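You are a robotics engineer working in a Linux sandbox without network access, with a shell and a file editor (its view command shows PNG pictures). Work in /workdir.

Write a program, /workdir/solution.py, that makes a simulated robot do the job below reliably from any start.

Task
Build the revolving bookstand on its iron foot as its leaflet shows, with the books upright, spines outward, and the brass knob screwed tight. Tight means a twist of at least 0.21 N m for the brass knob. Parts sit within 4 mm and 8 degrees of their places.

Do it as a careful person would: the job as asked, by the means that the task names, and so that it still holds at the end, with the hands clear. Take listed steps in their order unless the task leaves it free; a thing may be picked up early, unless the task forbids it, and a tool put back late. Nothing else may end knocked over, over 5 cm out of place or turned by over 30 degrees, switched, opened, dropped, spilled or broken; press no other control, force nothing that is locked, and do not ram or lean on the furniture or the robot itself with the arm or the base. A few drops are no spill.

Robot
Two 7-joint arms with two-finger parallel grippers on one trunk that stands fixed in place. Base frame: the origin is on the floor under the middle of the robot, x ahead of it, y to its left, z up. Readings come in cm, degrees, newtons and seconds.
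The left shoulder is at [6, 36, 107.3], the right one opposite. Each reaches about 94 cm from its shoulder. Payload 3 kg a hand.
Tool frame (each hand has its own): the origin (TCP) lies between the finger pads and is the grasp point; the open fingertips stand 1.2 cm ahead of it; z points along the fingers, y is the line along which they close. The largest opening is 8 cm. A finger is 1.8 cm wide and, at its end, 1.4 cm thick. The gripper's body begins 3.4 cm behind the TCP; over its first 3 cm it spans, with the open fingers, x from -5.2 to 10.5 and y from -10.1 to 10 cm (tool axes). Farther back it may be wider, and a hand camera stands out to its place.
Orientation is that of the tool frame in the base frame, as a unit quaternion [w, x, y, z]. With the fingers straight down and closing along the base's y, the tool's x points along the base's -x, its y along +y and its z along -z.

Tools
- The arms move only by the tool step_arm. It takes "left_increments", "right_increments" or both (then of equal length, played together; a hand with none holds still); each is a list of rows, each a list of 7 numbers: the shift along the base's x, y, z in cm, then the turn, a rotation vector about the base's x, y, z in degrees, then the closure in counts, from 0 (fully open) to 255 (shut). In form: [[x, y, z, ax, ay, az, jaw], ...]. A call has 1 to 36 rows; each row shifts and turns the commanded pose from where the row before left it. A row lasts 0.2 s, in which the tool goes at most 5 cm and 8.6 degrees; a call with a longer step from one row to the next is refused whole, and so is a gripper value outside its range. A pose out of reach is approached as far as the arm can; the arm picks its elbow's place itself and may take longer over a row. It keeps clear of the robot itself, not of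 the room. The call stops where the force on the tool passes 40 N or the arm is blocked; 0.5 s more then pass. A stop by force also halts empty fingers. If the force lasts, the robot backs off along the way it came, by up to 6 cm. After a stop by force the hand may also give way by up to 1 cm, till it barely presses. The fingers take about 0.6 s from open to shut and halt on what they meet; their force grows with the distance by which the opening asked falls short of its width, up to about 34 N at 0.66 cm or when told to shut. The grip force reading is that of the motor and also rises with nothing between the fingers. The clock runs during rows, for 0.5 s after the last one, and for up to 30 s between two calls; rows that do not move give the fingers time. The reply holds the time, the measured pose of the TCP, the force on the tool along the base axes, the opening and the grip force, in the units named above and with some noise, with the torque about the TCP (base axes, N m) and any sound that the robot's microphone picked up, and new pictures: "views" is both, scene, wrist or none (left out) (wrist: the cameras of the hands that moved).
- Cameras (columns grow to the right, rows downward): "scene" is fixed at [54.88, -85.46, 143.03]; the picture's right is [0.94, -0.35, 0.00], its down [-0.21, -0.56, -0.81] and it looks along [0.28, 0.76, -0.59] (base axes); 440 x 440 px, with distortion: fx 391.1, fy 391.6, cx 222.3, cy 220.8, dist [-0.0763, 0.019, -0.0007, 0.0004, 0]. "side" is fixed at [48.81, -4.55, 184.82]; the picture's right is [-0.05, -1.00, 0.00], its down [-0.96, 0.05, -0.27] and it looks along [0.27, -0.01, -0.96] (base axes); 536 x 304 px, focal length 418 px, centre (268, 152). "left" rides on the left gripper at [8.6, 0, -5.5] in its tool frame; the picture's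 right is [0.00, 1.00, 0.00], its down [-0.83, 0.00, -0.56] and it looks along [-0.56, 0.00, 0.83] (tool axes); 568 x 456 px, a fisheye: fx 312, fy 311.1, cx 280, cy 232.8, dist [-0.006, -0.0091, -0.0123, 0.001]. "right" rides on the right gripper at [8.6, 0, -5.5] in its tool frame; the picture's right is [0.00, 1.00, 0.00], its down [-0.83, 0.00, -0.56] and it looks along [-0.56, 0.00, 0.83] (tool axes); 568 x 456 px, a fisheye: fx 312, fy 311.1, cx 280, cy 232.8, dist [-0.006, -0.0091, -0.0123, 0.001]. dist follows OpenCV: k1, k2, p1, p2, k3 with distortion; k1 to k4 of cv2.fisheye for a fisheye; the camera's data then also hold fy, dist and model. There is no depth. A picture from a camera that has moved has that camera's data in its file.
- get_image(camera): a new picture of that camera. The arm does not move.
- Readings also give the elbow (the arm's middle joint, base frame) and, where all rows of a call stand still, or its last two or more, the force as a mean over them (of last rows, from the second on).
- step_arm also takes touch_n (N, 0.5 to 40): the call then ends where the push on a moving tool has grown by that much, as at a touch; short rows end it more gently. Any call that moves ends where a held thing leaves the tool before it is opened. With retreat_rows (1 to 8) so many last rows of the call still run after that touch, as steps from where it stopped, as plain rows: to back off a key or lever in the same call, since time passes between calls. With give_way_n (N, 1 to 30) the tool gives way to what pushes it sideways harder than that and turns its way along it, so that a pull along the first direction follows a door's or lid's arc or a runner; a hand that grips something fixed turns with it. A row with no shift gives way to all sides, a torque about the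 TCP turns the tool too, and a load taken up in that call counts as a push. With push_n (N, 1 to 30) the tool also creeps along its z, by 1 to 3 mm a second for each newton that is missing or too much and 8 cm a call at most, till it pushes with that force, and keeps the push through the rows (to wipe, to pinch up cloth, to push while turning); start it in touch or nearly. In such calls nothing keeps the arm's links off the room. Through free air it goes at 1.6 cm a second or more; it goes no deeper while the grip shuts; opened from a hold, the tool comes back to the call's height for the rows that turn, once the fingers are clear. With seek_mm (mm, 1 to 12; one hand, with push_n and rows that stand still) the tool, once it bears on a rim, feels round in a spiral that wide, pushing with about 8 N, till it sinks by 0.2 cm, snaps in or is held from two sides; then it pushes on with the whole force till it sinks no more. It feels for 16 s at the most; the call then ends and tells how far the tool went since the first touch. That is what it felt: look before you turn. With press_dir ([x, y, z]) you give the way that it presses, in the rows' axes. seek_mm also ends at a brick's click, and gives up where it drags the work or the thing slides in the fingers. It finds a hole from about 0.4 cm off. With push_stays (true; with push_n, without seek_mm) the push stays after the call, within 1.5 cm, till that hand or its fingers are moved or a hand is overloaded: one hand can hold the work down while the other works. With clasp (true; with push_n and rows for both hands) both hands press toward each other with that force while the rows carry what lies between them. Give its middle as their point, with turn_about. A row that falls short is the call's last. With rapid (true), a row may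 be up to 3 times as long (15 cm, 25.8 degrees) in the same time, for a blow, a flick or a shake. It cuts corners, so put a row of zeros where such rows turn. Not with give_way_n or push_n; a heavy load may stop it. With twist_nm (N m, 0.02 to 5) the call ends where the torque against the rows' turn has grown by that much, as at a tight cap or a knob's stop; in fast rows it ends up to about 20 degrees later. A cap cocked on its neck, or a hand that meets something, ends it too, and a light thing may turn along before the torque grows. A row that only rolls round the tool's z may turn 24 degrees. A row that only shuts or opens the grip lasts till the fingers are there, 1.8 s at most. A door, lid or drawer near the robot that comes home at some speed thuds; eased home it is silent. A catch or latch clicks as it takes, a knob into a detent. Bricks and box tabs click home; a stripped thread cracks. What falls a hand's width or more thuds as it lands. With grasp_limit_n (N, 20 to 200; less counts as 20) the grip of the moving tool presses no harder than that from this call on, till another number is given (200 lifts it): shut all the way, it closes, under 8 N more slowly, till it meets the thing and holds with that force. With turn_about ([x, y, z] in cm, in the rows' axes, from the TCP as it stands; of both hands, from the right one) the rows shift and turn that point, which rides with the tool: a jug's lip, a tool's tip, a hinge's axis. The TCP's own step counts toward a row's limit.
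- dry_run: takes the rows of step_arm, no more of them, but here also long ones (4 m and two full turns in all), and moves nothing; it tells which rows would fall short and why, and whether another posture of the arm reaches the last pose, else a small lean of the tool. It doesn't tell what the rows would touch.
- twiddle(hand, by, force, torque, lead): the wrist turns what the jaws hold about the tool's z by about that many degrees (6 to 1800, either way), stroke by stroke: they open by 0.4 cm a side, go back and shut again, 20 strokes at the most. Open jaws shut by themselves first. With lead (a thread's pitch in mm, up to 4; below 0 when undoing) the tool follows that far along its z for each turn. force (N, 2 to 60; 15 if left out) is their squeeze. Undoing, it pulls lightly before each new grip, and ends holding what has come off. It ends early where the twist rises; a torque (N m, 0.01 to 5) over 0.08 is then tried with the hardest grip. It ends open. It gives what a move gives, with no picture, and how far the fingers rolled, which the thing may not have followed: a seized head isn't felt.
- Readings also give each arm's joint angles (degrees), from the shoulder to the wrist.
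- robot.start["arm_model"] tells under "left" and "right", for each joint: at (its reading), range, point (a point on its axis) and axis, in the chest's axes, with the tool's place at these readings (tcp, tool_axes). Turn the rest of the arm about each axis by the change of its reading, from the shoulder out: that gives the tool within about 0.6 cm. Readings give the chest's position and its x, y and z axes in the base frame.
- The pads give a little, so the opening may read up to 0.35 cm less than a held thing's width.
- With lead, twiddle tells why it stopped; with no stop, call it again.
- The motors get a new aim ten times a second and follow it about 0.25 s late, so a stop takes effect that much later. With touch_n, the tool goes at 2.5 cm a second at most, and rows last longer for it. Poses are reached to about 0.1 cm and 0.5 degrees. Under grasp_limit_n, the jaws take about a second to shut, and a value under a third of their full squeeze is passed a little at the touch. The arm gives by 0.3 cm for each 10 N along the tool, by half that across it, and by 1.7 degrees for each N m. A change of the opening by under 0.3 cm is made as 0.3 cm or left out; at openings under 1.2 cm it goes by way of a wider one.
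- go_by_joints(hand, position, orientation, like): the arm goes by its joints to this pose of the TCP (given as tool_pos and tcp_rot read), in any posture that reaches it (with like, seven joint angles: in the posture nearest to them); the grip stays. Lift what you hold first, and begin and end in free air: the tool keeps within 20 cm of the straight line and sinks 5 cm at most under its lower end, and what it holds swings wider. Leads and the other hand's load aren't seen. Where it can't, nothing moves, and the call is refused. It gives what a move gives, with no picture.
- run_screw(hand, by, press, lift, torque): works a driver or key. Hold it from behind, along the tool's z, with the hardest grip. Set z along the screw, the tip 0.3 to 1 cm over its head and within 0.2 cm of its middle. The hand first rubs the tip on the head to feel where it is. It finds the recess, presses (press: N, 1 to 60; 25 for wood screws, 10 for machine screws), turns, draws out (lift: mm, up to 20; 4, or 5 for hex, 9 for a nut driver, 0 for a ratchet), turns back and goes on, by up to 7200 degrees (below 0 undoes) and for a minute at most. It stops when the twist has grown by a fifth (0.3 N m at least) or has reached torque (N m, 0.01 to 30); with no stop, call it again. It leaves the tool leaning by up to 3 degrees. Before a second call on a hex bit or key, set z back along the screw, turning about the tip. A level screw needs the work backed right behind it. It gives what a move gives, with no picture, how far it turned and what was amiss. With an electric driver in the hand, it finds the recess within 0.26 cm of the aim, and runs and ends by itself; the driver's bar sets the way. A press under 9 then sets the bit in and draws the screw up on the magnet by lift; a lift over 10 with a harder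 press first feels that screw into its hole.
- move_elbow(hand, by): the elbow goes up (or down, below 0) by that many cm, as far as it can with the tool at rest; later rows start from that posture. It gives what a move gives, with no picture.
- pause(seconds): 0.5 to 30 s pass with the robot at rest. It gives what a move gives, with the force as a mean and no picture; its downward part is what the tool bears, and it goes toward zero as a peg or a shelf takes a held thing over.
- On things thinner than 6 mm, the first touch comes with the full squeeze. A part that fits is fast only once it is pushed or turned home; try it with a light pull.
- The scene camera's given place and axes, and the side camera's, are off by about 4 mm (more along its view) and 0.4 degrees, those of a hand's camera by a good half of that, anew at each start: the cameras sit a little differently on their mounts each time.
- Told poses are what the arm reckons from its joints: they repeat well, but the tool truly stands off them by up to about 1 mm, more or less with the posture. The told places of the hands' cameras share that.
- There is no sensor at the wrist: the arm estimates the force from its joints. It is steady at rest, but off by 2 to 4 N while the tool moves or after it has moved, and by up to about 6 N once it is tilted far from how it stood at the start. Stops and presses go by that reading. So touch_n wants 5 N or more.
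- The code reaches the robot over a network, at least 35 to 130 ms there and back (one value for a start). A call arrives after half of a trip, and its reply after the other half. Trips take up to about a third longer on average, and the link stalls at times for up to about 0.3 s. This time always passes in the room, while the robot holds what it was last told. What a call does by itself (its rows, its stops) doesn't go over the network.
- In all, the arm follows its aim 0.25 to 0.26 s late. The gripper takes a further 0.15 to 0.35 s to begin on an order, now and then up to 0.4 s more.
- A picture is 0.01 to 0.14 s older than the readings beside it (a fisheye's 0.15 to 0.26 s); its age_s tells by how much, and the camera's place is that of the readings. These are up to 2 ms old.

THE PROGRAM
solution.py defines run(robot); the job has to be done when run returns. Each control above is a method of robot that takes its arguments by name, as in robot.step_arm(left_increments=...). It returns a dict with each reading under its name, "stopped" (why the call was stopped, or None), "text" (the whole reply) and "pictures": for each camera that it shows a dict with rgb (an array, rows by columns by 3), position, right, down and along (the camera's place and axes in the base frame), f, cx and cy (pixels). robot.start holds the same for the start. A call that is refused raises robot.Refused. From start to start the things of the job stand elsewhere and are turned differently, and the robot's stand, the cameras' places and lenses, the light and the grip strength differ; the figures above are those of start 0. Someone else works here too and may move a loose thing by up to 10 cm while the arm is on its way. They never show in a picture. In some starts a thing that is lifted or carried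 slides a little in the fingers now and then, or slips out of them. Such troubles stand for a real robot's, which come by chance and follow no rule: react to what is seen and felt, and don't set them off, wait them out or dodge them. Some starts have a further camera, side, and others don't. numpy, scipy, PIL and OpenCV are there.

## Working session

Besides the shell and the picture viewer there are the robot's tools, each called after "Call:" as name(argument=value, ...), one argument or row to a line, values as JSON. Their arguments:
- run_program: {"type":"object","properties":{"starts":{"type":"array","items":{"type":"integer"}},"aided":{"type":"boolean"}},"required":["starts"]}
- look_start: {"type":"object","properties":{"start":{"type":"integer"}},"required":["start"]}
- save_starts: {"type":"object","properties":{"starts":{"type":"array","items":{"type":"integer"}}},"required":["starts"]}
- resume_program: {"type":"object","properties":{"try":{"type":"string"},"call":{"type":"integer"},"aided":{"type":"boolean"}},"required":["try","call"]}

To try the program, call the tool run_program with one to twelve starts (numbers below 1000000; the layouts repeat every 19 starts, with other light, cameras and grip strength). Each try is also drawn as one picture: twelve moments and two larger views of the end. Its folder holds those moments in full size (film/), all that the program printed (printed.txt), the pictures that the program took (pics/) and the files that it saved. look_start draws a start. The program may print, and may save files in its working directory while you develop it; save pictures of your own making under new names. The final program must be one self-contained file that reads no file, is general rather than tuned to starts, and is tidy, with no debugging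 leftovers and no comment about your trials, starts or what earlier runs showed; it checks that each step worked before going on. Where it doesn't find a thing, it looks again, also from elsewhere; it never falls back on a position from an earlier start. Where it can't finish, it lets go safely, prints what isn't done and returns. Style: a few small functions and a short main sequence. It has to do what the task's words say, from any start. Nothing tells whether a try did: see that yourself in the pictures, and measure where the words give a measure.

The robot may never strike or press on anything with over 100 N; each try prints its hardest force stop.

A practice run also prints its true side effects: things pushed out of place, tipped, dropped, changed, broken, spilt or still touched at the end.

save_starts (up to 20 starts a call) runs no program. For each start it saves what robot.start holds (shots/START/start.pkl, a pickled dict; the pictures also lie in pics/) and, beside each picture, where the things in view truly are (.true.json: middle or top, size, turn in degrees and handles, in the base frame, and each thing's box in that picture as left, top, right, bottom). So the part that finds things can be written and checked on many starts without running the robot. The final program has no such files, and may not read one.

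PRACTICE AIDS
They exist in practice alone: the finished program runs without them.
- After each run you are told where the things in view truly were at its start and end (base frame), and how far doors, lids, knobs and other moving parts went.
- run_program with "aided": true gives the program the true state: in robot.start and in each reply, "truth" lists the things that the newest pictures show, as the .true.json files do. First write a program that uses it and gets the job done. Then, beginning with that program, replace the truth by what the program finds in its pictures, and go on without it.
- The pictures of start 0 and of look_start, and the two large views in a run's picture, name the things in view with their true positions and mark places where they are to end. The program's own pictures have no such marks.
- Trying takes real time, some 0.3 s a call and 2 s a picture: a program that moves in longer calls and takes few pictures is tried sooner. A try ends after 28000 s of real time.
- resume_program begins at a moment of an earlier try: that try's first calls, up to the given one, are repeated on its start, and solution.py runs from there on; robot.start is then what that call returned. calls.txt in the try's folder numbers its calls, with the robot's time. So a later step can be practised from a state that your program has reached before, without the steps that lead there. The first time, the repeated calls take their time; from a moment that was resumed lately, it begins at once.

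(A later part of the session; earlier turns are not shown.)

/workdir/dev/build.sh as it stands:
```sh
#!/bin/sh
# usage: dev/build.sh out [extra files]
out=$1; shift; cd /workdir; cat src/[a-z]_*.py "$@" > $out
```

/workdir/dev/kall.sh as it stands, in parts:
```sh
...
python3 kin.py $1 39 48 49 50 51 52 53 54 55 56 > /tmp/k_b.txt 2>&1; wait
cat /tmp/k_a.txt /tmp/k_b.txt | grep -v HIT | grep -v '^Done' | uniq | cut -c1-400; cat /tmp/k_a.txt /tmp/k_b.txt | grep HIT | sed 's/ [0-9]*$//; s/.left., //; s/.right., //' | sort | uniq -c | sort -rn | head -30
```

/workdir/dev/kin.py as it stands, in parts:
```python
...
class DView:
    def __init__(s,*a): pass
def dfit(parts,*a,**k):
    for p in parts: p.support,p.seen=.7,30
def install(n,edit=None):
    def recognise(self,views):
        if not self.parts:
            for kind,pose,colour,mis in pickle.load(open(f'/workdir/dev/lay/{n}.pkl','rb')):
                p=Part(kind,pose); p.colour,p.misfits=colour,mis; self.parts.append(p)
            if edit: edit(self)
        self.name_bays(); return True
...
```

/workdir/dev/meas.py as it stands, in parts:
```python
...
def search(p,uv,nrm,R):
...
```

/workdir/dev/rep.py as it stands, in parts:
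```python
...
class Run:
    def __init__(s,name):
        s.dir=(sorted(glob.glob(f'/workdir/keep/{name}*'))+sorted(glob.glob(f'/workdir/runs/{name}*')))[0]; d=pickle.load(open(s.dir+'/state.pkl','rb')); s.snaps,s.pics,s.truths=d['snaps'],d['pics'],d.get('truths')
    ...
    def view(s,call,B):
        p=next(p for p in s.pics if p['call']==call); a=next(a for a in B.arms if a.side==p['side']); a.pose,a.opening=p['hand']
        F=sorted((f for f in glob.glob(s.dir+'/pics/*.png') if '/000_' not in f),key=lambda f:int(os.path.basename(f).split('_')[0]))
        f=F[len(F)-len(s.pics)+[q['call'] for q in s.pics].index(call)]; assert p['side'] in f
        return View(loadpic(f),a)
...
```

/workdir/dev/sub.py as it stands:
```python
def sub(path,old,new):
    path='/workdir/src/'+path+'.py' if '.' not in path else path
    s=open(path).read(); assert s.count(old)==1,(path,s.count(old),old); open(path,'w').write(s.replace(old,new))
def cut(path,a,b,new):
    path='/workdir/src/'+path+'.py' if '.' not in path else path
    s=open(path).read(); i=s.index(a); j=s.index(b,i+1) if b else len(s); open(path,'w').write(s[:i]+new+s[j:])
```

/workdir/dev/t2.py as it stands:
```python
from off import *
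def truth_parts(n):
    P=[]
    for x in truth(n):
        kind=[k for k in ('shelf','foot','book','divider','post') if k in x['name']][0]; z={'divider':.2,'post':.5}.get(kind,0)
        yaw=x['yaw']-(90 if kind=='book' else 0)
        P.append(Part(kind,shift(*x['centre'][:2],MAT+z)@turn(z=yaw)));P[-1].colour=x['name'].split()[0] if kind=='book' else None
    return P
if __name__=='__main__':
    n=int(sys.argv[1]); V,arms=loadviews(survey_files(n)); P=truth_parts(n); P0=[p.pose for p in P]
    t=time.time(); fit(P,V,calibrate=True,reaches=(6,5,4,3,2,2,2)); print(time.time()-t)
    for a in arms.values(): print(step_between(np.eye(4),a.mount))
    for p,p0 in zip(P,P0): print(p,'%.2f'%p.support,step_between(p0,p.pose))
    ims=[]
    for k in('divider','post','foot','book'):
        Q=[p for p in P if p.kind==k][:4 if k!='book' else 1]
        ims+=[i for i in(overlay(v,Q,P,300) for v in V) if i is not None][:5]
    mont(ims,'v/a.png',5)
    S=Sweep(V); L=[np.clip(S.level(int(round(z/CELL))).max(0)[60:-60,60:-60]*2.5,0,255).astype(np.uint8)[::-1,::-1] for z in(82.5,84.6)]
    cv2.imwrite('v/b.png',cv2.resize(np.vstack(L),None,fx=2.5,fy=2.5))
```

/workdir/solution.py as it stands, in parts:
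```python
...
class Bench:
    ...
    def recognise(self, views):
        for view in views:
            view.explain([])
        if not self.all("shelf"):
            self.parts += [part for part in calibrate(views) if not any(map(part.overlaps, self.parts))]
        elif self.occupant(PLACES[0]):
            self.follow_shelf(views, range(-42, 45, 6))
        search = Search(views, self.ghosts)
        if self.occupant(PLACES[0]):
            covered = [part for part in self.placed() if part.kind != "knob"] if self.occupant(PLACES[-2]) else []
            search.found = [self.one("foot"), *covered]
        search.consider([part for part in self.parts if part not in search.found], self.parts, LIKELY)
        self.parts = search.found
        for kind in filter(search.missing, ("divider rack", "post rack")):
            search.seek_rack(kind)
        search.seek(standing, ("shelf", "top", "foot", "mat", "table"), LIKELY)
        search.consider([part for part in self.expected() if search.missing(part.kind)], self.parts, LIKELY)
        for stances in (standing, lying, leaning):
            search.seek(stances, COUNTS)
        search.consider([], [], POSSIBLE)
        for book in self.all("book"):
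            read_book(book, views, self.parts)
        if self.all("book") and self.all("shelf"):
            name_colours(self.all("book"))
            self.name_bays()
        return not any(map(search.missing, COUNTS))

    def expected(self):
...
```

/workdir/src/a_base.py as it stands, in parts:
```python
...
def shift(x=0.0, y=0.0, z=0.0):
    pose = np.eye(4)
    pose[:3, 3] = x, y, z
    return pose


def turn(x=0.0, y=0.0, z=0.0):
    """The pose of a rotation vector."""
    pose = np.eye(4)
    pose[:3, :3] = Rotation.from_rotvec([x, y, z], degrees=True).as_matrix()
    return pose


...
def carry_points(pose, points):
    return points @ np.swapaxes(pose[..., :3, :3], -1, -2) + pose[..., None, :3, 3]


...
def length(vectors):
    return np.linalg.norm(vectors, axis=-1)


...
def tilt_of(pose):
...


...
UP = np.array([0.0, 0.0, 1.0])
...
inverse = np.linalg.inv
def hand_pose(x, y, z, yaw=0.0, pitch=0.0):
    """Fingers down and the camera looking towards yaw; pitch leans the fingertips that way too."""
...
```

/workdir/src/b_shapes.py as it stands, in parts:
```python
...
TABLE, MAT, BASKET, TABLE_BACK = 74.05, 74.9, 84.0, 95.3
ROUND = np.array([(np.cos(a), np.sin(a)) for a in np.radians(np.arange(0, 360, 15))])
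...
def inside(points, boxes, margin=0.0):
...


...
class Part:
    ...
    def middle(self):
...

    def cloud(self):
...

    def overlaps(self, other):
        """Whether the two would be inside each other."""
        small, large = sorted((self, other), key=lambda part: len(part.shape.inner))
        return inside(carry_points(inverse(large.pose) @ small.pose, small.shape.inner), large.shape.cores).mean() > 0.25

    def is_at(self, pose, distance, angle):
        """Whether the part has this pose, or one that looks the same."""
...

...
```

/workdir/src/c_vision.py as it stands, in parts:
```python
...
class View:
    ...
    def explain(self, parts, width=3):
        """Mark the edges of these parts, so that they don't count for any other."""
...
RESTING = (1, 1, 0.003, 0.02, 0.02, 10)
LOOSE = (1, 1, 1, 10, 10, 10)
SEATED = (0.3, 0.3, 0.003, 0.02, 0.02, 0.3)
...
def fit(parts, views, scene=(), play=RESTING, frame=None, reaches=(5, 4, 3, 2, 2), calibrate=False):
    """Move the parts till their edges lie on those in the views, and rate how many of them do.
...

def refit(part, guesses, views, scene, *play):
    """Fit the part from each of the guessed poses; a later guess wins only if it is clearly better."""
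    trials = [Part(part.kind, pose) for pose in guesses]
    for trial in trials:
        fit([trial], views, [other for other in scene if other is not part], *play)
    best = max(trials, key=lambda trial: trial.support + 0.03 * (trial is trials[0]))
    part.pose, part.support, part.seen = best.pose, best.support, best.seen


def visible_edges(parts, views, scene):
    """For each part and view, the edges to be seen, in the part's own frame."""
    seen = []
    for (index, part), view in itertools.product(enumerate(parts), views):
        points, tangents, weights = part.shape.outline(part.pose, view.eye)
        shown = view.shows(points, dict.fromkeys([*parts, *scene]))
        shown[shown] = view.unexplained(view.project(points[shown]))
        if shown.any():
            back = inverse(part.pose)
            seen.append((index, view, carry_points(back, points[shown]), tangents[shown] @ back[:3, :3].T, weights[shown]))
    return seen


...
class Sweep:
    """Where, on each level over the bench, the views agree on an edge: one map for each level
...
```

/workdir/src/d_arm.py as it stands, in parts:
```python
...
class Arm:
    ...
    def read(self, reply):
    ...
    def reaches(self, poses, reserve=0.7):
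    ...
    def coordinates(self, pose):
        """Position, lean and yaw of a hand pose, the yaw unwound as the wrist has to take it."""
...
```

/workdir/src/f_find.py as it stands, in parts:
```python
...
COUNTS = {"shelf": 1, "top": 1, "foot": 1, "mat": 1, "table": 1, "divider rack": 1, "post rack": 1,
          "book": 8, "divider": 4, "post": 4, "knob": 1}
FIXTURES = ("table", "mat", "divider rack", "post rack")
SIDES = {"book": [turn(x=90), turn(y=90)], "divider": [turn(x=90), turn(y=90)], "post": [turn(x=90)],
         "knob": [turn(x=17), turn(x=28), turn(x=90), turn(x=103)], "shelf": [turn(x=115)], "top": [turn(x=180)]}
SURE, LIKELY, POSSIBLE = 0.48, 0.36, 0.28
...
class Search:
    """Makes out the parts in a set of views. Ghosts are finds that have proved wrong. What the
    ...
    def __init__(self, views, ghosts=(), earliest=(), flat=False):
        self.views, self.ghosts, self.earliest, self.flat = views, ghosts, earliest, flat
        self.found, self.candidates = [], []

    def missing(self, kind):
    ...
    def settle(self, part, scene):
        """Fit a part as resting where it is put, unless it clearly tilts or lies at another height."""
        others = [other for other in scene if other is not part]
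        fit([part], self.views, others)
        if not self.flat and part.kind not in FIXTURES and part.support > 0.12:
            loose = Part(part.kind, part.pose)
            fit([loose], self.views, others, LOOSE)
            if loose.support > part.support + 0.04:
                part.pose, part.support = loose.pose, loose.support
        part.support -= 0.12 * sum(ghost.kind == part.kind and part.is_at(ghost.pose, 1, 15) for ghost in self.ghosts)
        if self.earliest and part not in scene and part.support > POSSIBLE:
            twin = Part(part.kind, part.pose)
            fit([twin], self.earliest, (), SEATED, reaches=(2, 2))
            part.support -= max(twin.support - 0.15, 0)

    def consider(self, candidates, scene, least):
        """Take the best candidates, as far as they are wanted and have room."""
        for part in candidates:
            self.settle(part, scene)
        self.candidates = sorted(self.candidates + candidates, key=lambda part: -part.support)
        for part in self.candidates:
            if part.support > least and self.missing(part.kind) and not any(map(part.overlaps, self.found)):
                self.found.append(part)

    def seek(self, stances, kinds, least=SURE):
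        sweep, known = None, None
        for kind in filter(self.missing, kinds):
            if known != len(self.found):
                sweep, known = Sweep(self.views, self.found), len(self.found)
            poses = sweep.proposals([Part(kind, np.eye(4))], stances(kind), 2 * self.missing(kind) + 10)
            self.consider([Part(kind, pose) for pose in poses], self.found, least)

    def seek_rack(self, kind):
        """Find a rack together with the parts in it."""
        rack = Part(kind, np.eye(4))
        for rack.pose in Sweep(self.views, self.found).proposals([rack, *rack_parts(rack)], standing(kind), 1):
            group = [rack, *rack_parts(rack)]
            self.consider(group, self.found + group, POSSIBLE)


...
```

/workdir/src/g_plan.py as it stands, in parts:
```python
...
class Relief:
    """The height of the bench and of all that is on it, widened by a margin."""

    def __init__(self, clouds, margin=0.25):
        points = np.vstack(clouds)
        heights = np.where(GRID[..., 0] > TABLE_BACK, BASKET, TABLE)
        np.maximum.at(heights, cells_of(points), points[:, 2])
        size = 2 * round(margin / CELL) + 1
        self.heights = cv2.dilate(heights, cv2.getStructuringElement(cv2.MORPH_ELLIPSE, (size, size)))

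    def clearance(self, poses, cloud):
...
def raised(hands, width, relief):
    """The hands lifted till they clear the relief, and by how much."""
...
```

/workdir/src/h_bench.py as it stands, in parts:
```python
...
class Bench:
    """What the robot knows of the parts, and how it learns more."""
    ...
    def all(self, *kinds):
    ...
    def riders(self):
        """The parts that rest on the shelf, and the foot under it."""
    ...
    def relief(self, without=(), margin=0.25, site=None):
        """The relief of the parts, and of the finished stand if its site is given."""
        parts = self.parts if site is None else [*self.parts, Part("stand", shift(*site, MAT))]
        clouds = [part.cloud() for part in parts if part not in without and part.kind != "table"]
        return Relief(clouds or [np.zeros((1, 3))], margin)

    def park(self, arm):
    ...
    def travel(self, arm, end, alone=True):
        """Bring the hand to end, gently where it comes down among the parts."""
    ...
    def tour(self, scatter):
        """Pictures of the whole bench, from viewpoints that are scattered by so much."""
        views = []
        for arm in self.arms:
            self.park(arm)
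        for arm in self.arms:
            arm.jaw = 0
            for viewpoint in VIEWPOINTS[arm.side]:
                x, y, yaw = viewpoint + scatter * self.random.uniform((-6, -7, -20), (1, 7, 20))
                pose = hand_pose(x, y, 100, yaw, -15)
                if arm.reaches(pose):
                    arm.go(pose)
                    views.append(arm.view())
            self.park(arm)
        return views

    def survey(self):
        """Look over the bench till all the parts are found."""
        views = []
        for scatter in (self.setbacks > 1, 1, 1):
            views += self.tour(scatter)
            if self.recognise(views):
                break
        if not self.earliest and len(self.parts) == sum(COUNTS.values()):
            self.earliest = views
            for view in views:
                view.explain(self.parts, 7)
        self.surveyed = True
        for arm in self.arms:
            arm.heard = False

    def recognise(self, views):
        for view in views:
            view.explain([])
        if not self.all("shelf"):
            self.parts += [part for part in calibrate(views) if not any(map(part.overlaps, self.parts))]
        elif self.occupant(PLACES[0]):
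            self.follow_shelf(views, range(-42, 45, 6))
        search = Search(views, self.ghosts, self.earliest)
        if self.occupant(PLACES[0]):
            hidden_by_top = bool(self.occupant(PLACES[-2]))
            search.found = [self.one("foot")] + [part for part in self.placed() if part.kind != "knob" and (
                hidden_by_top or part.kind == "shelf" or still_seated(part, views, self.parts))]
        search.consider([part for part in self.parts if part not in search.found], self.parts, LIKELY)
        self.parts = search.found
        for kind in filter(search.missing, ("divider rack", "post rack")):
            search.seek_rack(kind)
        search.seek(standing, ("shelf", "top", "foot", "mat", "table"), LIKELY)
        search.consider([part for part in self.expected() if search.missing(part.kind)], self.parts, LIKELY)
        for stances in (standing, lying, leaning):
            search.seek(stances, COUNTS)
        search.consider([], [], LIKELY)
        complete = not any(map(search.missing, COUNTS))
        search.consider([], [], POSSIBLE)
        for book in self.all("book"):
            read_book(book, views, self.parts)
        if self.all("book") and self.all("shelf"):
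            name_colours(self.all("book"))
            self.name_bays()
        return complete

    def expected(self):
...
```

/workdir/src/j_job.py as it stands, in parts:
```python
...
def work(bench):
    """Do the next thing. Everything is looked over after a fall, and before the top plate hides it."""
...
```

View /workdir/v/a.png

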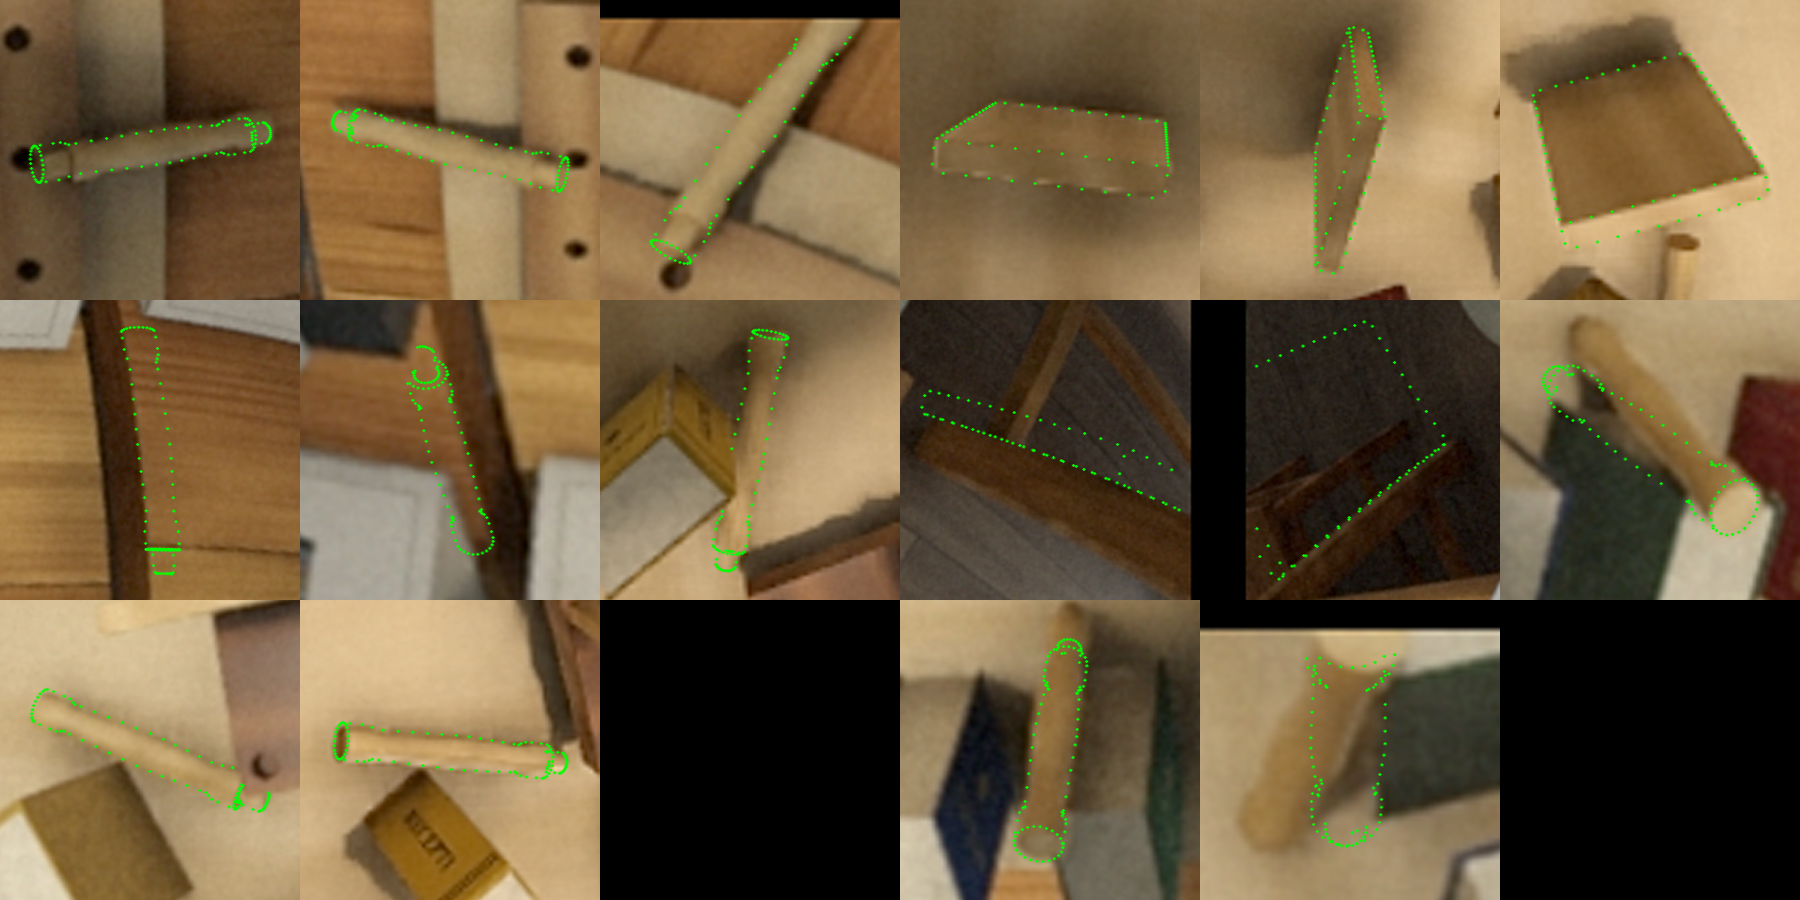

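```bash
cd /workdir/dev; export OMP_NUM_THREADS=1; python3 - <<'E'
from sub import *
cut('f_find','        part.support -= 0.12 * sum(ghost','    def consider','''        part.support -= self.doubt(part, part not in scene)

    def doubt(self, part, new):
        """What speaks against a find: it has proved wrong, floats in the air, or is part of the room."""
        doubt = 0.12 * sum(ghost.kind == part.kind and part.is_at(ghost.pose, 1, 15) for ghost in self.ghosts)
        if self.earliest and new and part.support > 0.2:
            twin = Part(part.kind, part.pose)
            fit([twin], self.earliest, (), SEATED, reaches=(2, 2))
            gap = self.relief.clearance(part.pose[None], part.shape.sparse)[0]
            doubt += max(twin.support - 0.15, 0) + 0.3 * (gap > 0.6 or part.cloud()[:, 2].min() < TABLE - 0.5)
        return doubt

    def refine(self, part):
        """The best fit of a part from poses that are swung about either of its ends."""
        ends = [shift(z=height) for height in (0, part.shape.height)]
        guesses = [part.pose @ end @ turn(*10 * way) @ inverse(end) for end in ends for way in ROUND[::4]]
        better = Part(part.kind, part.pose)
        refit(better, [part.pose, *guesses], self.views, [other for other in self.found if other is not part], LOOSE)
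        return better

''')
sub('f_find','''                sweep, known = Sweep(self.views, self.found), len(self.found)
''','''                sweep, known = Sweep(self.views, self.found), len(self.found)
''')
sub('f_find','''        for part in candidates:
            self.settle(part, scene)
''','''        self.relief = Relief(self.found, 0.5)
        for part in candidates:
            self.settle(part, scene)
''')
sub('f_find','''        self.found, self.candidates = [], []
''','''        self.found, self.candidates, self.relief = [], [], None
''')
sub('f_find','''    def seek_rack(self, kind):''','''    def make_do(self):
        """Improve the best of the weaker finds, and take them."""
        for kind in filter(self.missing, SIDES):
            weak = [part for part in self.candidates if part.kind == kind and not any(map(part.overlaps, self.found))]
            self.consider([self.refine(part) for part in weak[:self.missing(kind) + 2]], self.found, SURE)
        self.consider([], [], POSSIBLE)

    def seek_rack(self, kind):''')
sub('g_plan','''    def __init__(self, clouds, margin=0.25):
        points = np.vstack(clouds)
''','''    def __init__(self, parts, margin):
        points = np.vstack([np.zeros((1, 3))] + [part.cloud() for part in parts if part.kind != "table"])
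''')
sub('h_bench','''        clouds = [part.cloud() for part in parts if part not in without and part.kind != "table"]
        return Relief(clouds or [np.zeros((1, 3))], margin)
''','''        return Relief([part for part in parts if part not in without], margin)
''')
sub('h_bench','''        search.consider([], [], LIKELY)
        complete = not any(map(search.missing, COUNTS))
        search.consider([], [], POSSIBLE)
''','''        search.make_do()
''')
sub('h_bench','''        return complete
''','''        return not any(map(search.missing, COUNTS))
''')
cut('h_bench','    def survey(self):','        if not self.earliest and','''    def close_ups(self, part):
        """Pictures of a part from several sides, by the arm that is best placed for them."""
        hands = np.array([hand_pose(*part.middle() + 9 * UP, yaw, lean) for lean in (0, 20) for yaw in range(-180, 180, 30)])
        hands = shift(z=1.5) @ raised(hands, 8, self.relief(margin=1.5))[0]
        arm = max(self.arms, key=lambda arm: arm.reaches(hands, 2).sum() + arm.sign * hands[0, 1, 3] / 100)
        within = arm.reaches(hands, 2)
        within[12:] &= within[:12].sum() < 3
        hands, views = sorted(hands[within], key=lambda hand: arm.coordinates(hand)[5]), []
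        for hand in hands[::len(hands) // 3 or 1]:
            self.travel(arm, hand)
            views.append(arm.view())
        return views

    def survey(self):
        """Look over the bench till all the parts are found, and closely at those that are in doubt."""
        views, examined = self.tour(0), []
        for rounds_left in range(4, -1, -1):
            complete, placed = self.recognise(views), self.placed()
            doubtful = [part for part in self.parts if part.kind not in FIXTURES and part not in placed
                        and (part.support < SURE or tilt_of(part.pose) > 6 or part in self.riders() and part.kind != "foot")
                        and all(length(part.middle() - spot) > 2 for spot in examined)]
            if not rounds_left or (complete and not doubtful):
                break
            examined += [part.middle() for part in doubtful]
            views += [view for part in doubtful for view in self.close_ups(part)] or self.tour(1)
''')
sub('h_bench','''        for arm in self.arms:
            self.park(arm)
        for arm in self.arms:
            arm.jaw = 0
''','''        for arm in self.arms:
            self.park(arm)
        for arm in self.arms:
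            arm.jaw = 0
''')
E
timeout 560 python3 resurvey.py 026_start1 250 457 608 762 920 1067 2>&1 | cut -c1-330; cat /tmp/k_a.txt | cut -c1-420
```

```text
250 12 views True placed 5->5 cpu 8 new: post[69.8 -26.5 79.6 y1 t0]s0.57 | weak:
457 12 views True placed 6->5 cpu 16 new: post[68.7 -26.5 79.6 y-94 t11]s0.51 post[87.9 36.2 75.4 y179 t88]s0.40 | weak:
608 12 views True placed 5->5 cpu 17 new: post[78.7 -47.8 75.5 y2 t95]s0.50 post[93.7 -56.0 77.7 y88 t88]s0.44 post[93.7 -55.4 78.9 y90 t90]s0.41 | weak: divider[76.9 -2.9 82.0 y104 t0]s0.31 divider[75.0 -9.1 82.0 y-166 t0]s0.33 divider[81.1 -11.0 82.0 y-76 t0]s0.35
762 12 views True placed 3->4 cpu 36 new: divider[70.8 14.2 79.6 y0 t0]s0.65 divider[79.4 -11.6 82.0 y-103 t4]s0.72 post[68.8 -26.5 79.5 y7 t11]s0.60 | weak: divider[79.2 -2.5 82.0 y76 t3]s0.39
920 12 views True placed 6->6 cpu 18 new: post[70.7 3.0 75.5 y161 t91]s0.43 post[68.1 -26.3 79.5 y-3 t3]s0.35 | weak: divider[79.1 -2.6 82.0 y76 t3]s0.32
1067 12 views True placed 6->6 cpu 19 new: post[70.2 -21.6 75.6 y135 t89]s0.47 post[70.8 3.0 75.5 y161 t90]s0.45 | weak: divider[79.2 -2.6 82.0 y73 t3]s0.42
Traceback (most recent call last):
  File "/workdir/dev/kin.py", line 83, in go
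    try: G['run'](R)
         ~~~~~~~~^^^
  File "/tmp/lib_6211.py", line 1632, in run
    work(bench)
    ~~~~^^^^^^^
  File "/tmp/lib_6211.py", line 1618, in work
    return bench.survey()
           ~~~~~~~~~~~~^^
  File "/tmp/lib_6211.py", line 1119, in survey
    view.explain(self.parts, 7)
    ^^^^^^^^^^^^
AttributeError: 'DView' object has no attribute 'explain'
38 cpu 0 sim 51 carried 0 calls 16 pics 12 site [74.12 -4.19] 
Traceback (most recent call last):
  File "/workdir/dev/kin.py", line 83, in go
    try: G['run'](R)
         ~~~~~~~~^^^
  File "/tmp/lib_6211.py", line 1632, in run
    work(bench)
    ~~~~^^^^^^^
  File "/tmp/lib_6211.py", line 1618, in work
    return bench.survey()
           ~~~~~~~~~~~~^^
  File "/tmp/lib_6211.py", line 1119, in survey
    view.explain(self.parts, 7)
    ^^^^^^^^^^^^
AttributeError: 'DView' object has no attribute 'explain'
40 cpu 0 sim 52 carried 0 calls 16 pics 12 site [ 73.9  -15.44] 
Traceback (most recent call last):
  File "/workdir/dev/kin.py", line 83, in go
    try: G['run'](R)
         ~~~~~~~~^^^
  File "/tmp/lib_6211.py", line 1632, in run
    work(bench)
    ~~~~^^^^^^^
  File "/tmp/lib_6211.py", line 1618, in work
    return bench.survey()
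           ~~~~~~~~~~~~^^
  File "/tmp/lib_6211.py", line 1119, in survey
    view.explain(self.parts, 7)
    ^^^^^^^^^^^^
AttributeError: 'DView' object has no attribute 'explain'
41 cpu 0 sim 51 carried 0 calls 16 pics 12 site [82.92 -1.7 ] 
Traceback (most recent call last):
  File "/workdir/dev/kin.py", line 83, in go
    try: G['run'](R)
         ~~~~~~~~^^^
  File "/tmp/lib_6211.py", line 1632, in run
    work(bench)
    ~~~~^^^^^^^
  File "/tmp/lib_6211.py", line 1618, in work
    return bench.survey()
           ~~~~~~~~~~~~^^
  File "/tmp/lib_6211.py", line 1119, in survey
    view.explain(self.parts, 7)
    ^^^^^^^^^^^^
AttributeError: 'DView' object has no attribute 'explain'
42 cpu 0 sim 48 carried 0 calls 16 pics 12 site [ 78.11 -12.65] 
Traceback (most recent call last):
  File "/workdir/dev/kin.py", line 83, in go
    try: G['run'](R)
         ~~~~~~~~^^^
  File "/tmp/lib_6211.py", line 1632, in run
    work(bench)
    ~~~~^^^^^^^
  File "/tmp/lib_6211.py", line 1618, in work
    return bench.survey()
           ~~~~~~~~~~~~^^
  File "/tmp/lib_6211.py", line 1119, in survey
    view.explain(self.parts, 7)
    ^^^^^^^^^^^^
AttributeError: 'DView' object has no attribute 'explain'
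43 cpu 0 sim 51 carried 0 calls 16 pics 12 site [81.55 -3.84] 
Traceback (most recent call last):
  File "/workdir/dev/kin.py", line 83, in go
    try: G['run'](R)
         ~~~~~~~~^^^
  File "/tmp/lib_6211.py", line 1632, in run
    work(bench)
    ~~~~^^^^^^^
  File "/tmp/lib_6211.py", line 1618, in work
    return bench.survey()
           ~~~~~~~~~~~~^^
  File "/tmp/lib_6211.py", line 1119, in survey
    view.explain(self.parts, 7)
    ^^^^^^^^^^^^
AttributeError: 'DView' object has no attribute 'explain'
44 cpu 0 sim 51 carried 0 calls 16 pics 12 site [76.28  0.57] 
Traceback (most recent call last):
  File "/workdir/dev/kin.py", line 83, in go
    try: G['run'](R)
         ~~~~~~~~^^^
  File "/tmp/lib_6211.py", line 1632, in run
    work(bench)
    ~~~~^^^^^^^
  File "/tmp/lib_6211.py", line 1618, in work
    return bench.survey()
           ~~~~~~~~~~~~^^
  File "/tmp/lib_6211.py", line 1119, in survey
    view.explain(self.parts, 7)
    ^^^^^^^^^^^^
AttributeError: 'DView' object has no attribute 'explain'
45 cpu 0 sim 52 carried 0 calls 16 pics 12 site [85.53 -7.88] 
Traceback (most recent call last):
  File "/workdir/dev/kin.py", line 83, in go
    try: G['run'](R)
         ~~~~~~~~^^^
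  File "/tmp/lib_6211.py", line 1632, in run
    work(bench)
    ~~~~^^^^^^^
  File "/tmp/lib_6211.py", line 1618, in work
    return bench.survey()
           ~~~~~~~~~~~~^^
  File "/tmp/lib_6211.py", line 1119, in survey
    view.explain(self.parts, 7)
    ^^^^^^^^^^^^
AttributeError: 'DView' object has no attribute 'explain'
46 cpu 0 sim 52 carried 0 calls 16 pics 12 site [82.95 -2.64] 
Traceback (most recent call last):
  File "/workdir/dev/kin.py", line 83, in go
    try: G['run'](R)
         ~~~~~~~~^^^
  File "/tmp/lib_6211.py", line 1632, in run
    work(bench)
    ~~~~^^^^^^^
  File "/tmp/lib_6211.py", line 1618, in work
    return bench.survey()
           ~~~~~~~~~~~~^^
  File "/tmp/lib_6211.py", line 1119, in survey
    view.explain(self.parts, 7)
    ^^^^^^^^^^^^
AttributeError: 'DView' object has no attribute 'explain'
47 cpu 0 sim 51 carried 0 calls 16 pics 12 site [77.77 -2.24] 
Traceback (most recent call last):
  File "/workdir/dev/kin.py", line 83, in go
    try: G['run'](R)
         ~~~~~~~~^^^
  File "/tmp/lib_6211.py", line 1632, in run
    work(bench)
    ~~~~^^^^^^^
  File "/tmp/lib_6211.py", line 1618, in work
    return bench.survey()
           ~~~~~~~~~~~~^^
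  File "/tmp/lib_6211.py", line 1119, in survey
    view.explain(self.parts, 7)
    ^^^^^^^^^^^^
AttributeError: 'DView' object has no attribute 'explain'
39 cpu 0 sim 51 carried 0 calls 16 pics 12 site [80.87 -5.09] 
Traceback (most recent call last):
  File "/workdir/dev/kin.py", line 83, in go
    try: G['run'](R)
         ~~~~~~~~^^^
  File "/tmp/lib_6211.py", line 1632, in run
    work(bench)
    ~~~~^^^^^^^
  File "/tmp/lib_6211.py", line 1618, in work
    return bench.survey()
           ~~~~~~~~~~~~^^
  File "/tmp/lib_6211.py", line 1119, in survey
    view.explain(self.parts, 7)
    ^^^^^^^^^^^^
AttributeError: 'DView' object has no attribute 'explain'
48 cpu 0 sim 51 carried 0 calls 16 pics 12 site [84.19 -4.11] 
Traceback (most recent call last):
  File "/workdir/dev/kin.py", line 83, in go
    try: G['run'](R)
         ~~~~~~~~^^^
  File "/tmp/lib_6211.py", line 1632, in run
    work(bench)
    ~~~~^^^^^^^
  File "/tmp/lib_6211.py", line 1618, in work
    return bench.survey()
           ~~~~~~~~~~~~^^
  File "/tmp/lib_6211.py", line 1119, in survey
    view.explain(self.parts, 7)
    ^^^^^^^^^^^^
AttributeError: 'DView' object has no attribute 'explain'
49 cpu 0 sim 50 carried 0 calls 16 pics 12 site [84.02 -2.82] 
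Traceback (most recent call last):
  File "/workdir/dev/kin.py", line 83, in go
    try: G['run'](R)
         ~~~~~~~~^^^
  File "/tmp/lib_6211.py", line 1632, in run
    work(bench)
    ~~~~^^^^^^^
  File "/tmp/lib_6211.py", line 1618, in work
    return bench.survey()
           ~~~~~~~~~~~~^^
  File "/tmp/lib_6211.py", line 1119, in survey
    view.explain(self.parts, 7)
    ^^^^^^^^^^^^
AttributeError: 'DView' object has no attribute 'explain'
50 cpu 0 sim 51 carried 0 calls 16 pics 12 site [83.02  0.13] 
Traceback (most recent call last):
  File "/workdir/dev/kin.py", line 83, in go
    try: G['run'](R)
         ~~~~~~~~^^^
  File "/tmp/lib_6211.py", line 1632, in run
    work(bench)
    ~~~~^^^^^^^
  File "/tmp/lib_6211.py", line 1618, in work
    return bench.survey()
           ~~~~~~~~~~~~^^
  File "/tmp/lib_6211.py", line 1119, in survey
    view.explain(self.parts, 7)
    ^^^^^^^^^^^^
AttributeError: 'DView' object has no attribute 'explain'
51 cpu 0 sim 51 carried 0 calls 16 pics 12 site [82.06 -7.01] 
Traceback (most recent call last):
  File "/workdir/dev/kin.py", line 83, in go
    try: G['run'](R)
         ~~~~~~~~^^^
  File "/tmp/lib_6211.py", line 1632, in run
    work(bench)
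    ~~~~^^^^^^^
  File "/tmp/lib_6211.py", line 1618, in work
    return bench.survey()
           ~~~~~~~~~~~~^^
  File "/tmp/lib_6211.py", line 1119, in survey
    view.explain(self.parts, 7)
    ^^^^^^^^^^^^
AttributeError: 'DView' object has no attribute 'explain'
52 cpu 0 sim 52 carried 0 calls 16 pics 12 site [73.93 -4.67] 
Traceback (most recent call last):
  File "/workdir/dev/kin.py", line 83, in go
    try: G['run'](R)
         ~~~~~~~~^^^
  File "/tmp/lib_6211.py", line 1632, in run
    work(bench)
    ~~~~^^^^^^^
  File "/tmp/lib_6211.py", line 1618, in work
    return bench.survey()
           ~~~~~~~~~~~~^^
  File "/tmp/lib_6211.py", line 1119, in survey
    view.explain(self.parts, 7)
    ^^^^^^^^^^^^
AttributeError: 'DView' object has no attribute 'explain'
53 cpu 0 sim 52 carried 0 calls 16 pics 12 site [77.58 -7.41] 
Traceback (most recent call last):
  File "/workdir/dev/kin.py", line 83, in go
    try: G['run'](R)
         ~~~~~~~~^^^
  File "/tmp/lib_6211.py", line 1632, in run
    work(bench)
    ~~~~^^^^^^^
  File "/tmp/lib_6211.py", line 1618, in work
    return bench.survey()
           ~~~~~~~~~~~~^^
  File "/tmp/lib_6211.py", line 1119, in survey
    view.explain(self.parts, 7)
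    ^^^^^^^^^^^^
AttributeError: 'DView' object has no attribute 'explain'
54 cpu 0 sim 49 carried 0 calls 16 pics 12 site [83.13  1.52] 
Traceback (most recent call last):
  File "/workdir/dev/kin.py", line 83, in go
    try: G['run'](R)
         ~~~~~~~~^^^
  File "/tmp/lib_6211.py", line 1632, in run
    work(bench)
    ~~~~^^^^^^^
  File "/tmp/lib_6211.py", line 1618, in work
    return bench.survey()
           ~~~~~~~~~~~~^^
  File "/tmp/lib_6211.py", line 1119, in survey
    view.explain(self.parts, 7)
    ^^^^^^^^^^^^
AttributeError: 'DView' object has no attribute 'explain'
55 cpu 0 sim 52 carried 0 calls 16 pics 12 site [78.41 -6.4 ] 
Traceback (most recent call last):
  File "/workdir/dev/kin.py", line 83, in go
    try: G['run'](R)
         ~~~~~~~~^^^
  File "/tmp/lib_6211.py", line 1632, in run
    work(bench)
    ~~~~^^^^^^^
  File "/tmp/lib_6211.py", line 1618, in work
    return bench.survey()
           ~~~~~~~~~~~~^^
  File "/tmp/lib_6211.py", line 1119, in survey
    view.explain(self.parts, 7)
    ^^^^^^^^^^^^
AttributeError: 'DView' object has no attribute 'explain'
56 cpu 0 sim 51 carried 0 calls 16 pics 12 site [76.84 -3.58] 
```

```bash
cd /workdir/dev; export OMP_NUM_THREADS=1; python3 - <<'E'
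from sub import *
cut('c_vision','def refit(','def visible_edges','''def refit(part, guesses, views, scene, play=RESTING, frame=None, bias=0.03):
    """Fit the part from each of the guessed poses; a later guess wins only if it is better by the bias."""
    trials = [Part(part.kind, pose) for pose in guesses]
    for trial in trials:
        fit([trial], views, [other for other in scene if other is not part], play, frame)
    best = max(trials, key=lambda trial: trial.support + bias * (trial is trials[0]))
    part.pose, part.support, part.seen = best.pose, best.support, best.seen


''')
sub('f_find','''            gap = self.relief.clearance(part.pose[None], part.shape.sparse)[0]
            doubt += max(twin.support - 0.15, 0) + 0.3 * (gap > 0.6 or part.cloud()[:, 2].min() < TABLE - 0.5)
''','''            gap, (x, _, z) = self.relief.clearance(part.pose[None], part.shape.sparse)[0], part.cloud().T
            doubt += max(twin.support - 0.15, 0) + 0.3 * (gap > 0.6 or z.min() < TABLE - 0.5 or x.max() > TABLE_BACK + 1)
''')
cut('f_find','    def refine(','    def consider','''    def refine(self, part):
        """Fit a part anew from poses that are swung about either of its ends; a post also end for end."""
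        height = part.shape.height
        guesses = [part.pose @ end @ turn(*10 * way) @ inverse(end) for end in (shift(), shift(z=height)) for way in ROUND[::4]]
        if part.kind == "post":
            guesses += [part.pose @ shift(z=height + along) @ turn(x=180) for along in (0, 0.45, 0.9)]
            guesses += [part.pose @ shift(z=along) for along in (-0.9, -0.45, 0.45)]
        refit(part, [part.pose, *guesses], self.views, self.found, LOOSE, bias=0)
        return part

''')
sub('f_find','''        """Improve the best of the weaker finds, and take them."""
''','''        """Improve the best of the weaker finds and take them, and make sure of those that tilt."""
''')
sub('f_find','[self.refine(part) for part in weak','[self.refine(Part(kind, part.pose)) for part in weak')
sub('f_find','''        self.consider([], [], POSSIBLE)
''','''        self.consider([], [], POSSIBLE)
        for part in self.found:
            if tilt_of(part.pose) > 6:
                self.refine(part)
''')
s=open('kin.py').read()
s=s.replace("    def __init__(s,*a): pass\n","    def __init__(s,*a): pass\n    def explain(s,*a): pass\n").replace("p.colour,p.misfits=colour,mis;","p.colour,p.misfits,p.support=colour,mis,.7;")
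open('kin.py','w').write(s)
E
(python3 kin.py -l 38 40 41 42 43 44 45 46 47 39 48 49 50 51 52 53 54 55 56 > /tmp/k_a.txt 2>&1 &); timeout 560 python3 resurvey.py 026_start1 608 1067 -p 2>&1 | cut -c1-330 | head; timeout 300 python3 resurvey.py 026_start19 308 452 487 820 866 | cut -c1-330 | head;  head -20 /tmp/k_a.txt | cut -c1-420
```

```text
608 12 views True placed 5->5 cpu 22 new: post[78.8 -48.4 76.0 y176 t107]s0.54 post[79.0 -48.0 75.6 y175 t93]s0.49 post[71.4 2.9 75.1 y169 t86]s0.40 | weak: divider[76.9 -2.9 82.0 y104 t0]s0.31 divider[75.0 -9.1 82.0 y-166 t0]s0.33 divider[81.1 -11.0 82.0 y-76 t0]s0.35
1067 12 views True placed 6->6 cpu 21 new: post[70.2 -21.6 75.6 y137 t88]s0.46 post[70.8 3.0 75.5 y155 t90]s0.45 | weak: divider[79.2 -2.6 82.0 y73 t3]s0.42
308 12 views False placed 5->5 cpu 15 new: post[81.4 -43.2 79.8 y5 t5]s0.64 | weak:
452 11 views False placed 5->5 cpu 16 new: post[73.7 -37.6 76.4 y173 t101]s0.53 post[89.6 -55.4 74.8 y136 t90]s0.47 | weak: knob[55.2 -27.7 75.9 y-91 t27]s0.41
487 11 views True placed 5->5 cpu 16 new: post[85.6 -37.0 75.6 y93 t90]s0.69 | weak: knob[55.4 -27.5 75.9 y-92 t25]s0.31 post[73.4 -37.8 75.4 y179 t102]s0.25 post[89.4 -55.4 75.0 y133 t88]s0.26
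820 12 views True placed 6->6 cpu 17 new: post[76.0 3.9 75.1 y48 t63]s0.43 | weak: divider[70.0 -2.0 81.9 y-45 t3]s0.38 divider[77.9 -6.7 81.9 y135 t3]s0.31 post[89.4 -55.6 74.7 y140 t88]s0.38 post[93.7 -57.5 74.4 y89 t93]s0.35
866 12 views False placed 0->0 cpu 74 new: post[85.6 -37.0 75.5 y88 t90]s0.65 post[64.8 -4.3 78.4 y-4 t0]s0.32 shelf[74.1 -4.5 82.7 y46 t1]s0.30 | weak:
Done.
38 cpu 51 sim 1222 carried 199 calls 476 pics 179 site [74.12 -4.19] Lshe:ok Ldiv:ok Ldiv:ok Ldiv:spin-45 Ldiv:ok Ldiv:aside(15) Rdiv:ok Rpos:ok Rpos:ok Rpos:ok(15) Rpos:ok(15) Rboo:ok Lboo:spin15 Lboo:ok Rboo:spin-45 Rboo:ok Rboo:spin60 Rboo:ok Lboo:spin30 Lboo:ok Rboo:spin60 Rboo:ok Rboo:spin60 Rboo:ok Lboo:spin30 Lboo:ok Rtop:ok(15) Rkno:ok
    HIT ('turn_stand', 'right', 'hand', 'divider') 6
    HIT ('push_home>turn_stand', 'right', 'hand', 'post') 36
    HIT ('turn_stand', 'right', 'hand', 'post') 56
    HIT ('pick>travel', 'right', 'unreachable', 'bend') 7
    HIT ('screw_on>carry>travel', 'right', 'unreachable', 'bend') 4
Done.
40 cpu 52 sim 1100 carried 205 calls 457 pics 169 site [ 73.9  -15.44] Rboo:aside(30) Rshe:ok(30) Ldiv:ok(15) Ldiv:spin45(15) Ldiv:ok(15) Ldiv:spin90(15) Ldiv:ok(15) Ldiv:spin-45(15) Ldiv:aside(15) Rdiv:ok(15) Rpos:ok Rpos:ok Rpos:ok Rpos:ok(15) Rboo:spin-6 Rboo:ok Rboo:aside Rboo:ok Rboo:ok Rboo:ok Rboo:spin6 Rboo:ok Lboo:spin6 Lboo:ok Rboo:spin45 Rboo:ok Rboo:ok Rtop:ok Rkno:ok
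    HIT ('turn_stand', 'right', 'hand', 'divider') 28
    HIT ('turn_stand', 'right', 'hand', 'post') 25
Done.
41 cpu 53 sim 1117 carried 190 calls 454 pics 169 site [78. -4.] Rfoo:aside(15) Lshe:ok(15) Ldiv:ok Ldiv:ok Ldiv:spin75(15) Ldiv:ok(15) Ldiv:spin-60(15) Ldiv:aside(15) Rdiv:ok(15) Rpos:ok Rpos:ok Rpos:ok(30) Rpos:ok(30) Lboo:ok Rboo:spin45 Rboo:ok Lboo:spin30 Lboo:ok Rboo:spin60 Rboo:ok Lboo:spin30 Lboo:ok Rboo:spin60 Rboo:ok Lboo:spin45 Lboo:ok Rboo:spin45 Rboo:ok Rtop:ok(15) Rkno:ok
    HIT ('turn_stand', 'right', 'hand', 'divider') 17
    HIT ('turn_stand', 'right', 'hand', 'post') 53
    HIT ('screw_on>steady_stand>travel', 'left', 'unreachable', 'bend') 4
    HIT ('tour>park', 'left', 'unreachable', 'bend') 9
```

```bash
cd /workdir/dev; export OMP_NUM_THREADS=1; python3 - <<'E'
from sub import *
sub('f_find','''        refit(part, [part.pose, *guesses], self.views, self.found, LOOSE, bias=0)
''','''        for view in self.views:
            view.explain([other for other in self.found if other is not part])
        refit(part, [part.pose, *guesses], self.views, self.found, LOOSE, bias=0)
''')
sub('b_shapes','''        return inside(carry_points(inverse(large.pose) @ small.pose, small.shape.inner), large.shape.cores).mean() > 0.25
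''','''        points = carry_points(inverse(large.pose) @ small.pose, small.shape.inner)
        return inside(points, large.shape.cores, 0.4 * (small.kind == large.kind == "post")).mean() > 0.25
''')
E
timeout 250 python3 resurvey.py 026_start1 608 1067 2>&1 | cut -c1-300 | head -5; timeout 250 python3 resurvey.py 026_start19 452 487 820 2>&1| cut -c1-300 | head -5;  grep -v HIT /tmp/k_a.txt | grep -v "^Done" | sed 's/ L[a-z]*:ok[()0-9]*//g; s/ R[a-z]*:ok[()0-9]*//g; s/[LR]boo:spin/s/g' | cut -c1-200 | head -30; grep HIT /tmp/k_a.txt | grep -v "turn_stand', '[a-z]*', 'hand'" | sed 's/ [0-9]*$//; s/.left., //; s/.right., //' | sort | uniq -c | sort -rn | head -20
```

```text
608 12 views True placed 5->5 cpu 23 new: post[78.8 -48.4 76.0 y176 t108]s0.56 post[71.4 2.9 75.1 y169 t86]s0.40 post[90.7 -54.4 78.2 y88 t88]s0.35 | weak: divider[76.9 -2.9 82.0 y104 t0]s0.31 divider[75.0 -9.1 82.0 y-166 t0]s0.33 divider[81.1 -11.0 82.0 y-76 t0]s0.35
1067 12 views True placed 6->6 cpu 24 new: post[70.2 -21.6 75.6 y137 t88]s0.46 post[70.8 3.0 75.5 y155 t90]s0.45 | weak: divider[79.2 -2.6 82.0 y73 t3]s0.42
452 11 views False placed 5->5 cpu 18 new: post[73.7 -37.6 76.4 y173 t101]s0.53 post[89.6 -55.4 74.8 y136 t90]s0.47 | weak:
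487 11 views True placed 5->5 cpu 18 new: post[85.7 -37.3 75.5 y98 t90]s0.54 | weak:
820 12 views True placed 6->6 cpu 18 new: post[76.0 3.9 75.1 y48 t63]s0.43 | weak: divider[70.0 -2.0 81.9 y-45 t3]s0.38 divider[77.9 -6.7 81.9 y135 t3]s0.31 post[93.8 -57.5 74.2 y91 t89]s0.41
38 cpu 51 sim 1222 carried 199 calls 476 pics 179 site [74.12 -4.19] Ldiv:spin-45 Ldiv:aside(15) s15 s-45 s60 s30 s60 s60 s30
40 cpu 52 sim 1100 carried 205 calls 457 pics 169 site [ 73.9  -15.44] Rboo:aside(30) Ldiv:spin45(15) Ldiv:spin90(15) Ldiv:spin-45(15) Ldiv:aside(15) s-6 Rboo:aside s6 s6 s45
41 cpu 53 sim 1117 carried 190 calls 454 pics 169 site [78. -4.] Rfoo:aside(15) Ldiv:spin75(15) Ldiv:spin-60(15) Ldiv:aside(15) s45 s30 s60 s30 s60 s45 s45
42 cpu 51 sim 1184 carried 228 calls 483 pics 179 site [ 69. -15.] Rboo:aside Rfoo:aside Ldiv:spin30 Ldiv:aside(15) s-6 Rboo:aside s-45 s60 s-6 Lboo:aside Rtop:spin-30
43 cpu 61 sim 1230 carried 201 calls 492 pics 181 site [78. -4.] Rboo:aside Rfoo:aside(15) Ldiv:spin30(15) Ldiv:spin-45(15) Ldiv:spin-15(15) Ldiv:aside(15) s75 s45 Rboo:aside s45 s60 s30 s60 s30 s60
44 cpu 54 sim 1135 carried 195 calls 455 pics 171 site [76.28  0.57] Ldiv:spin-90(15) Ldiv:aside(15) Rpos:spin-60(15) s60 s75 s15 s30 s60 s30 s60 Rkno:spin-6(30) Rkno:aside(30)
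45 cpu 54 sim 1168 carried 209 calls 483 pics 179 site [78. -7.] Rboo:aside Rfoo:aside(30) Ldiv:spin45(15) Ldiv:spin90(15) Ldiv:spin-60(15) Ldiv:aside(15) s6 s6 s-6 s60 s45 s45 s30 Rboo:aside
46 cpu 54 sim 1218 carried 198 calls 482 pics 177 site [78. -4.] Rfoo:aside(15) Ldiv:spin30(15) Ldiv:spin-45(15) Ldiv:spin-90(15) s60 s60 s30 s60 s30 s45 Rboo:aside s45 s60 Rkno:aside(30)
47 cpu 50 sim 1097 carried 204 calls 453 pics 171 site [77.77 -2.24] Ldiv:spin-75 Ldiv:aside(15) s75 s75 s15 s75 s90 Lboo:aside s15 s15 Rboo:aside
39 cpu 63 sim 1231 carried 220 calls 503 pics 185 site [79. -7.] Rfoo:aside(15) Ldiv:spin45(15) Ldiv:spin90(15) Ldiv:spin-75(15) Ldiv:aside(15) s30 s-120 s-30 s-30 s-6 s-30 Lboo:aside s-105 s-15 Lboo:
48 cpu 52 sim 1165 carried 233 calls 481 pics 179 site [78. -5.] Rkno:aside Rfoo:aside(30) Ldiv:spin75(15) Ldiv:spin90(15) s-60 s-30 Rboo:aside s-15 s75 Lboo:aside s90 Lboo:aside Rtop:spin-30
49 cpu 51 sim 1217 carried 223 calls 494 pics 183 site [78. -5.] Rboo:aside Rtop:aside(15) Rfoo:aside(30) Ldiv:spin30(15) Ldiv:spin-45(15) Ldiv:spin-15(15) Ldiv:aside(15) s75 s45 s45 s45 s45 s45 s45 s
50 cpu 58 sim 1224 carried 205 calls 493 pics 179 site [77. -2.] Rfoo:aside(30) Ldiv:spin30 Ldiv:spin90 s-45 s-45 s-45 s120 s30 Rboo:aside s-30 s120 s30 s45 s6 Lboo:aside
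51 cpu 49 sim 1174 carried 193 calls 472 pics 175 site [78. -7.] Rfoo:aside(15) Ldiv:spin45(15) Ldiv:spin90(15) Ldiv:spin-60(15) Ldiv:aside(15) s-6 Lboo:aside s75 s30 s60 s30 s60 s30
52 cpu 44 sim 1172 carried 216 calls 472 pics 173 site [73.93 -4.67] Lboo:aside(60) Lboo:aside Ldiv:spin-30 Ldiv:spin-6(15) Ldiv:aside(15) s-6 s45 s45 s75 s45 s15 s45
53 cpu 51 sim 1213 carried 223 calls 495 pics 187 site [76. -9.] Rboo:aside Rfoo:aside Ldiv:spin30(15) Ldiv:spin-90 Ldiv:aside(15) s-60 s30 Rboo:aside Lboo:aside(30) s45 s45 Lkno:aside
54 cpu 45 sim 1117 carried 204 calls 457 pics 169 site [78.  4.] Lfoo:aside(30) Ldiv:spin-45(15) Ldiv:aside(15) Rpos:spin90(15) s6 s-15 s90 s90 s90 Rkno:aside(30)
55 cpu 67 sim 1135 carried 195 calls 469 pics 175 site [78.41 -6.4 ] Ldiv:spin90(15) Ldiv:spin-75(15) Ldiv:aside(15) s15 Lboo:aside s75 s15 Rboo:aside s75 s45 s60 s45 Rtop:spin30(15)
56 cpu 48 sim 1106 carried 192 calls 442 pics 165 site [76.84 -3.58] Ldiv:spin6 Ldiv:spin-45 Ldiv:aside(15) s30 s30 s60 s30 s60 s45 s45
      4     HIT ('tour>park', 'unreachable', 'bend')
      4     HIT ('screw_on>steady_stand>travel', 'unreachable', 'bend')
      3     HIT ('pick>travel', 'unreachable', 'bend')
      1     HIT ('travel>park', 'unreachable', 'bend')
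      1     HIT ('tour>park', 'unreachable', 'bend', 'roll')
      1     HIT ('screw_on>steady_stand>travel', 'unreachable', 'bend', 'roll')
      1     HIT ('screw_on>carry>travel', 'unreachable', 'bend')
      1     HIT ('carry>travel', 'unreachable', 'span')
      1     HIT ('carry>travel', 'unreachable', 'bend')
```

```bash
cd /workdir; echo '_MAX_TROUBLES = 5' > dev/t5.py; dev/build.sh solution.py dev/log.py dev/t5.py; python3 -c "import ast;ast.parse(open('solution.py').read())"
```

```text
(no output)
```

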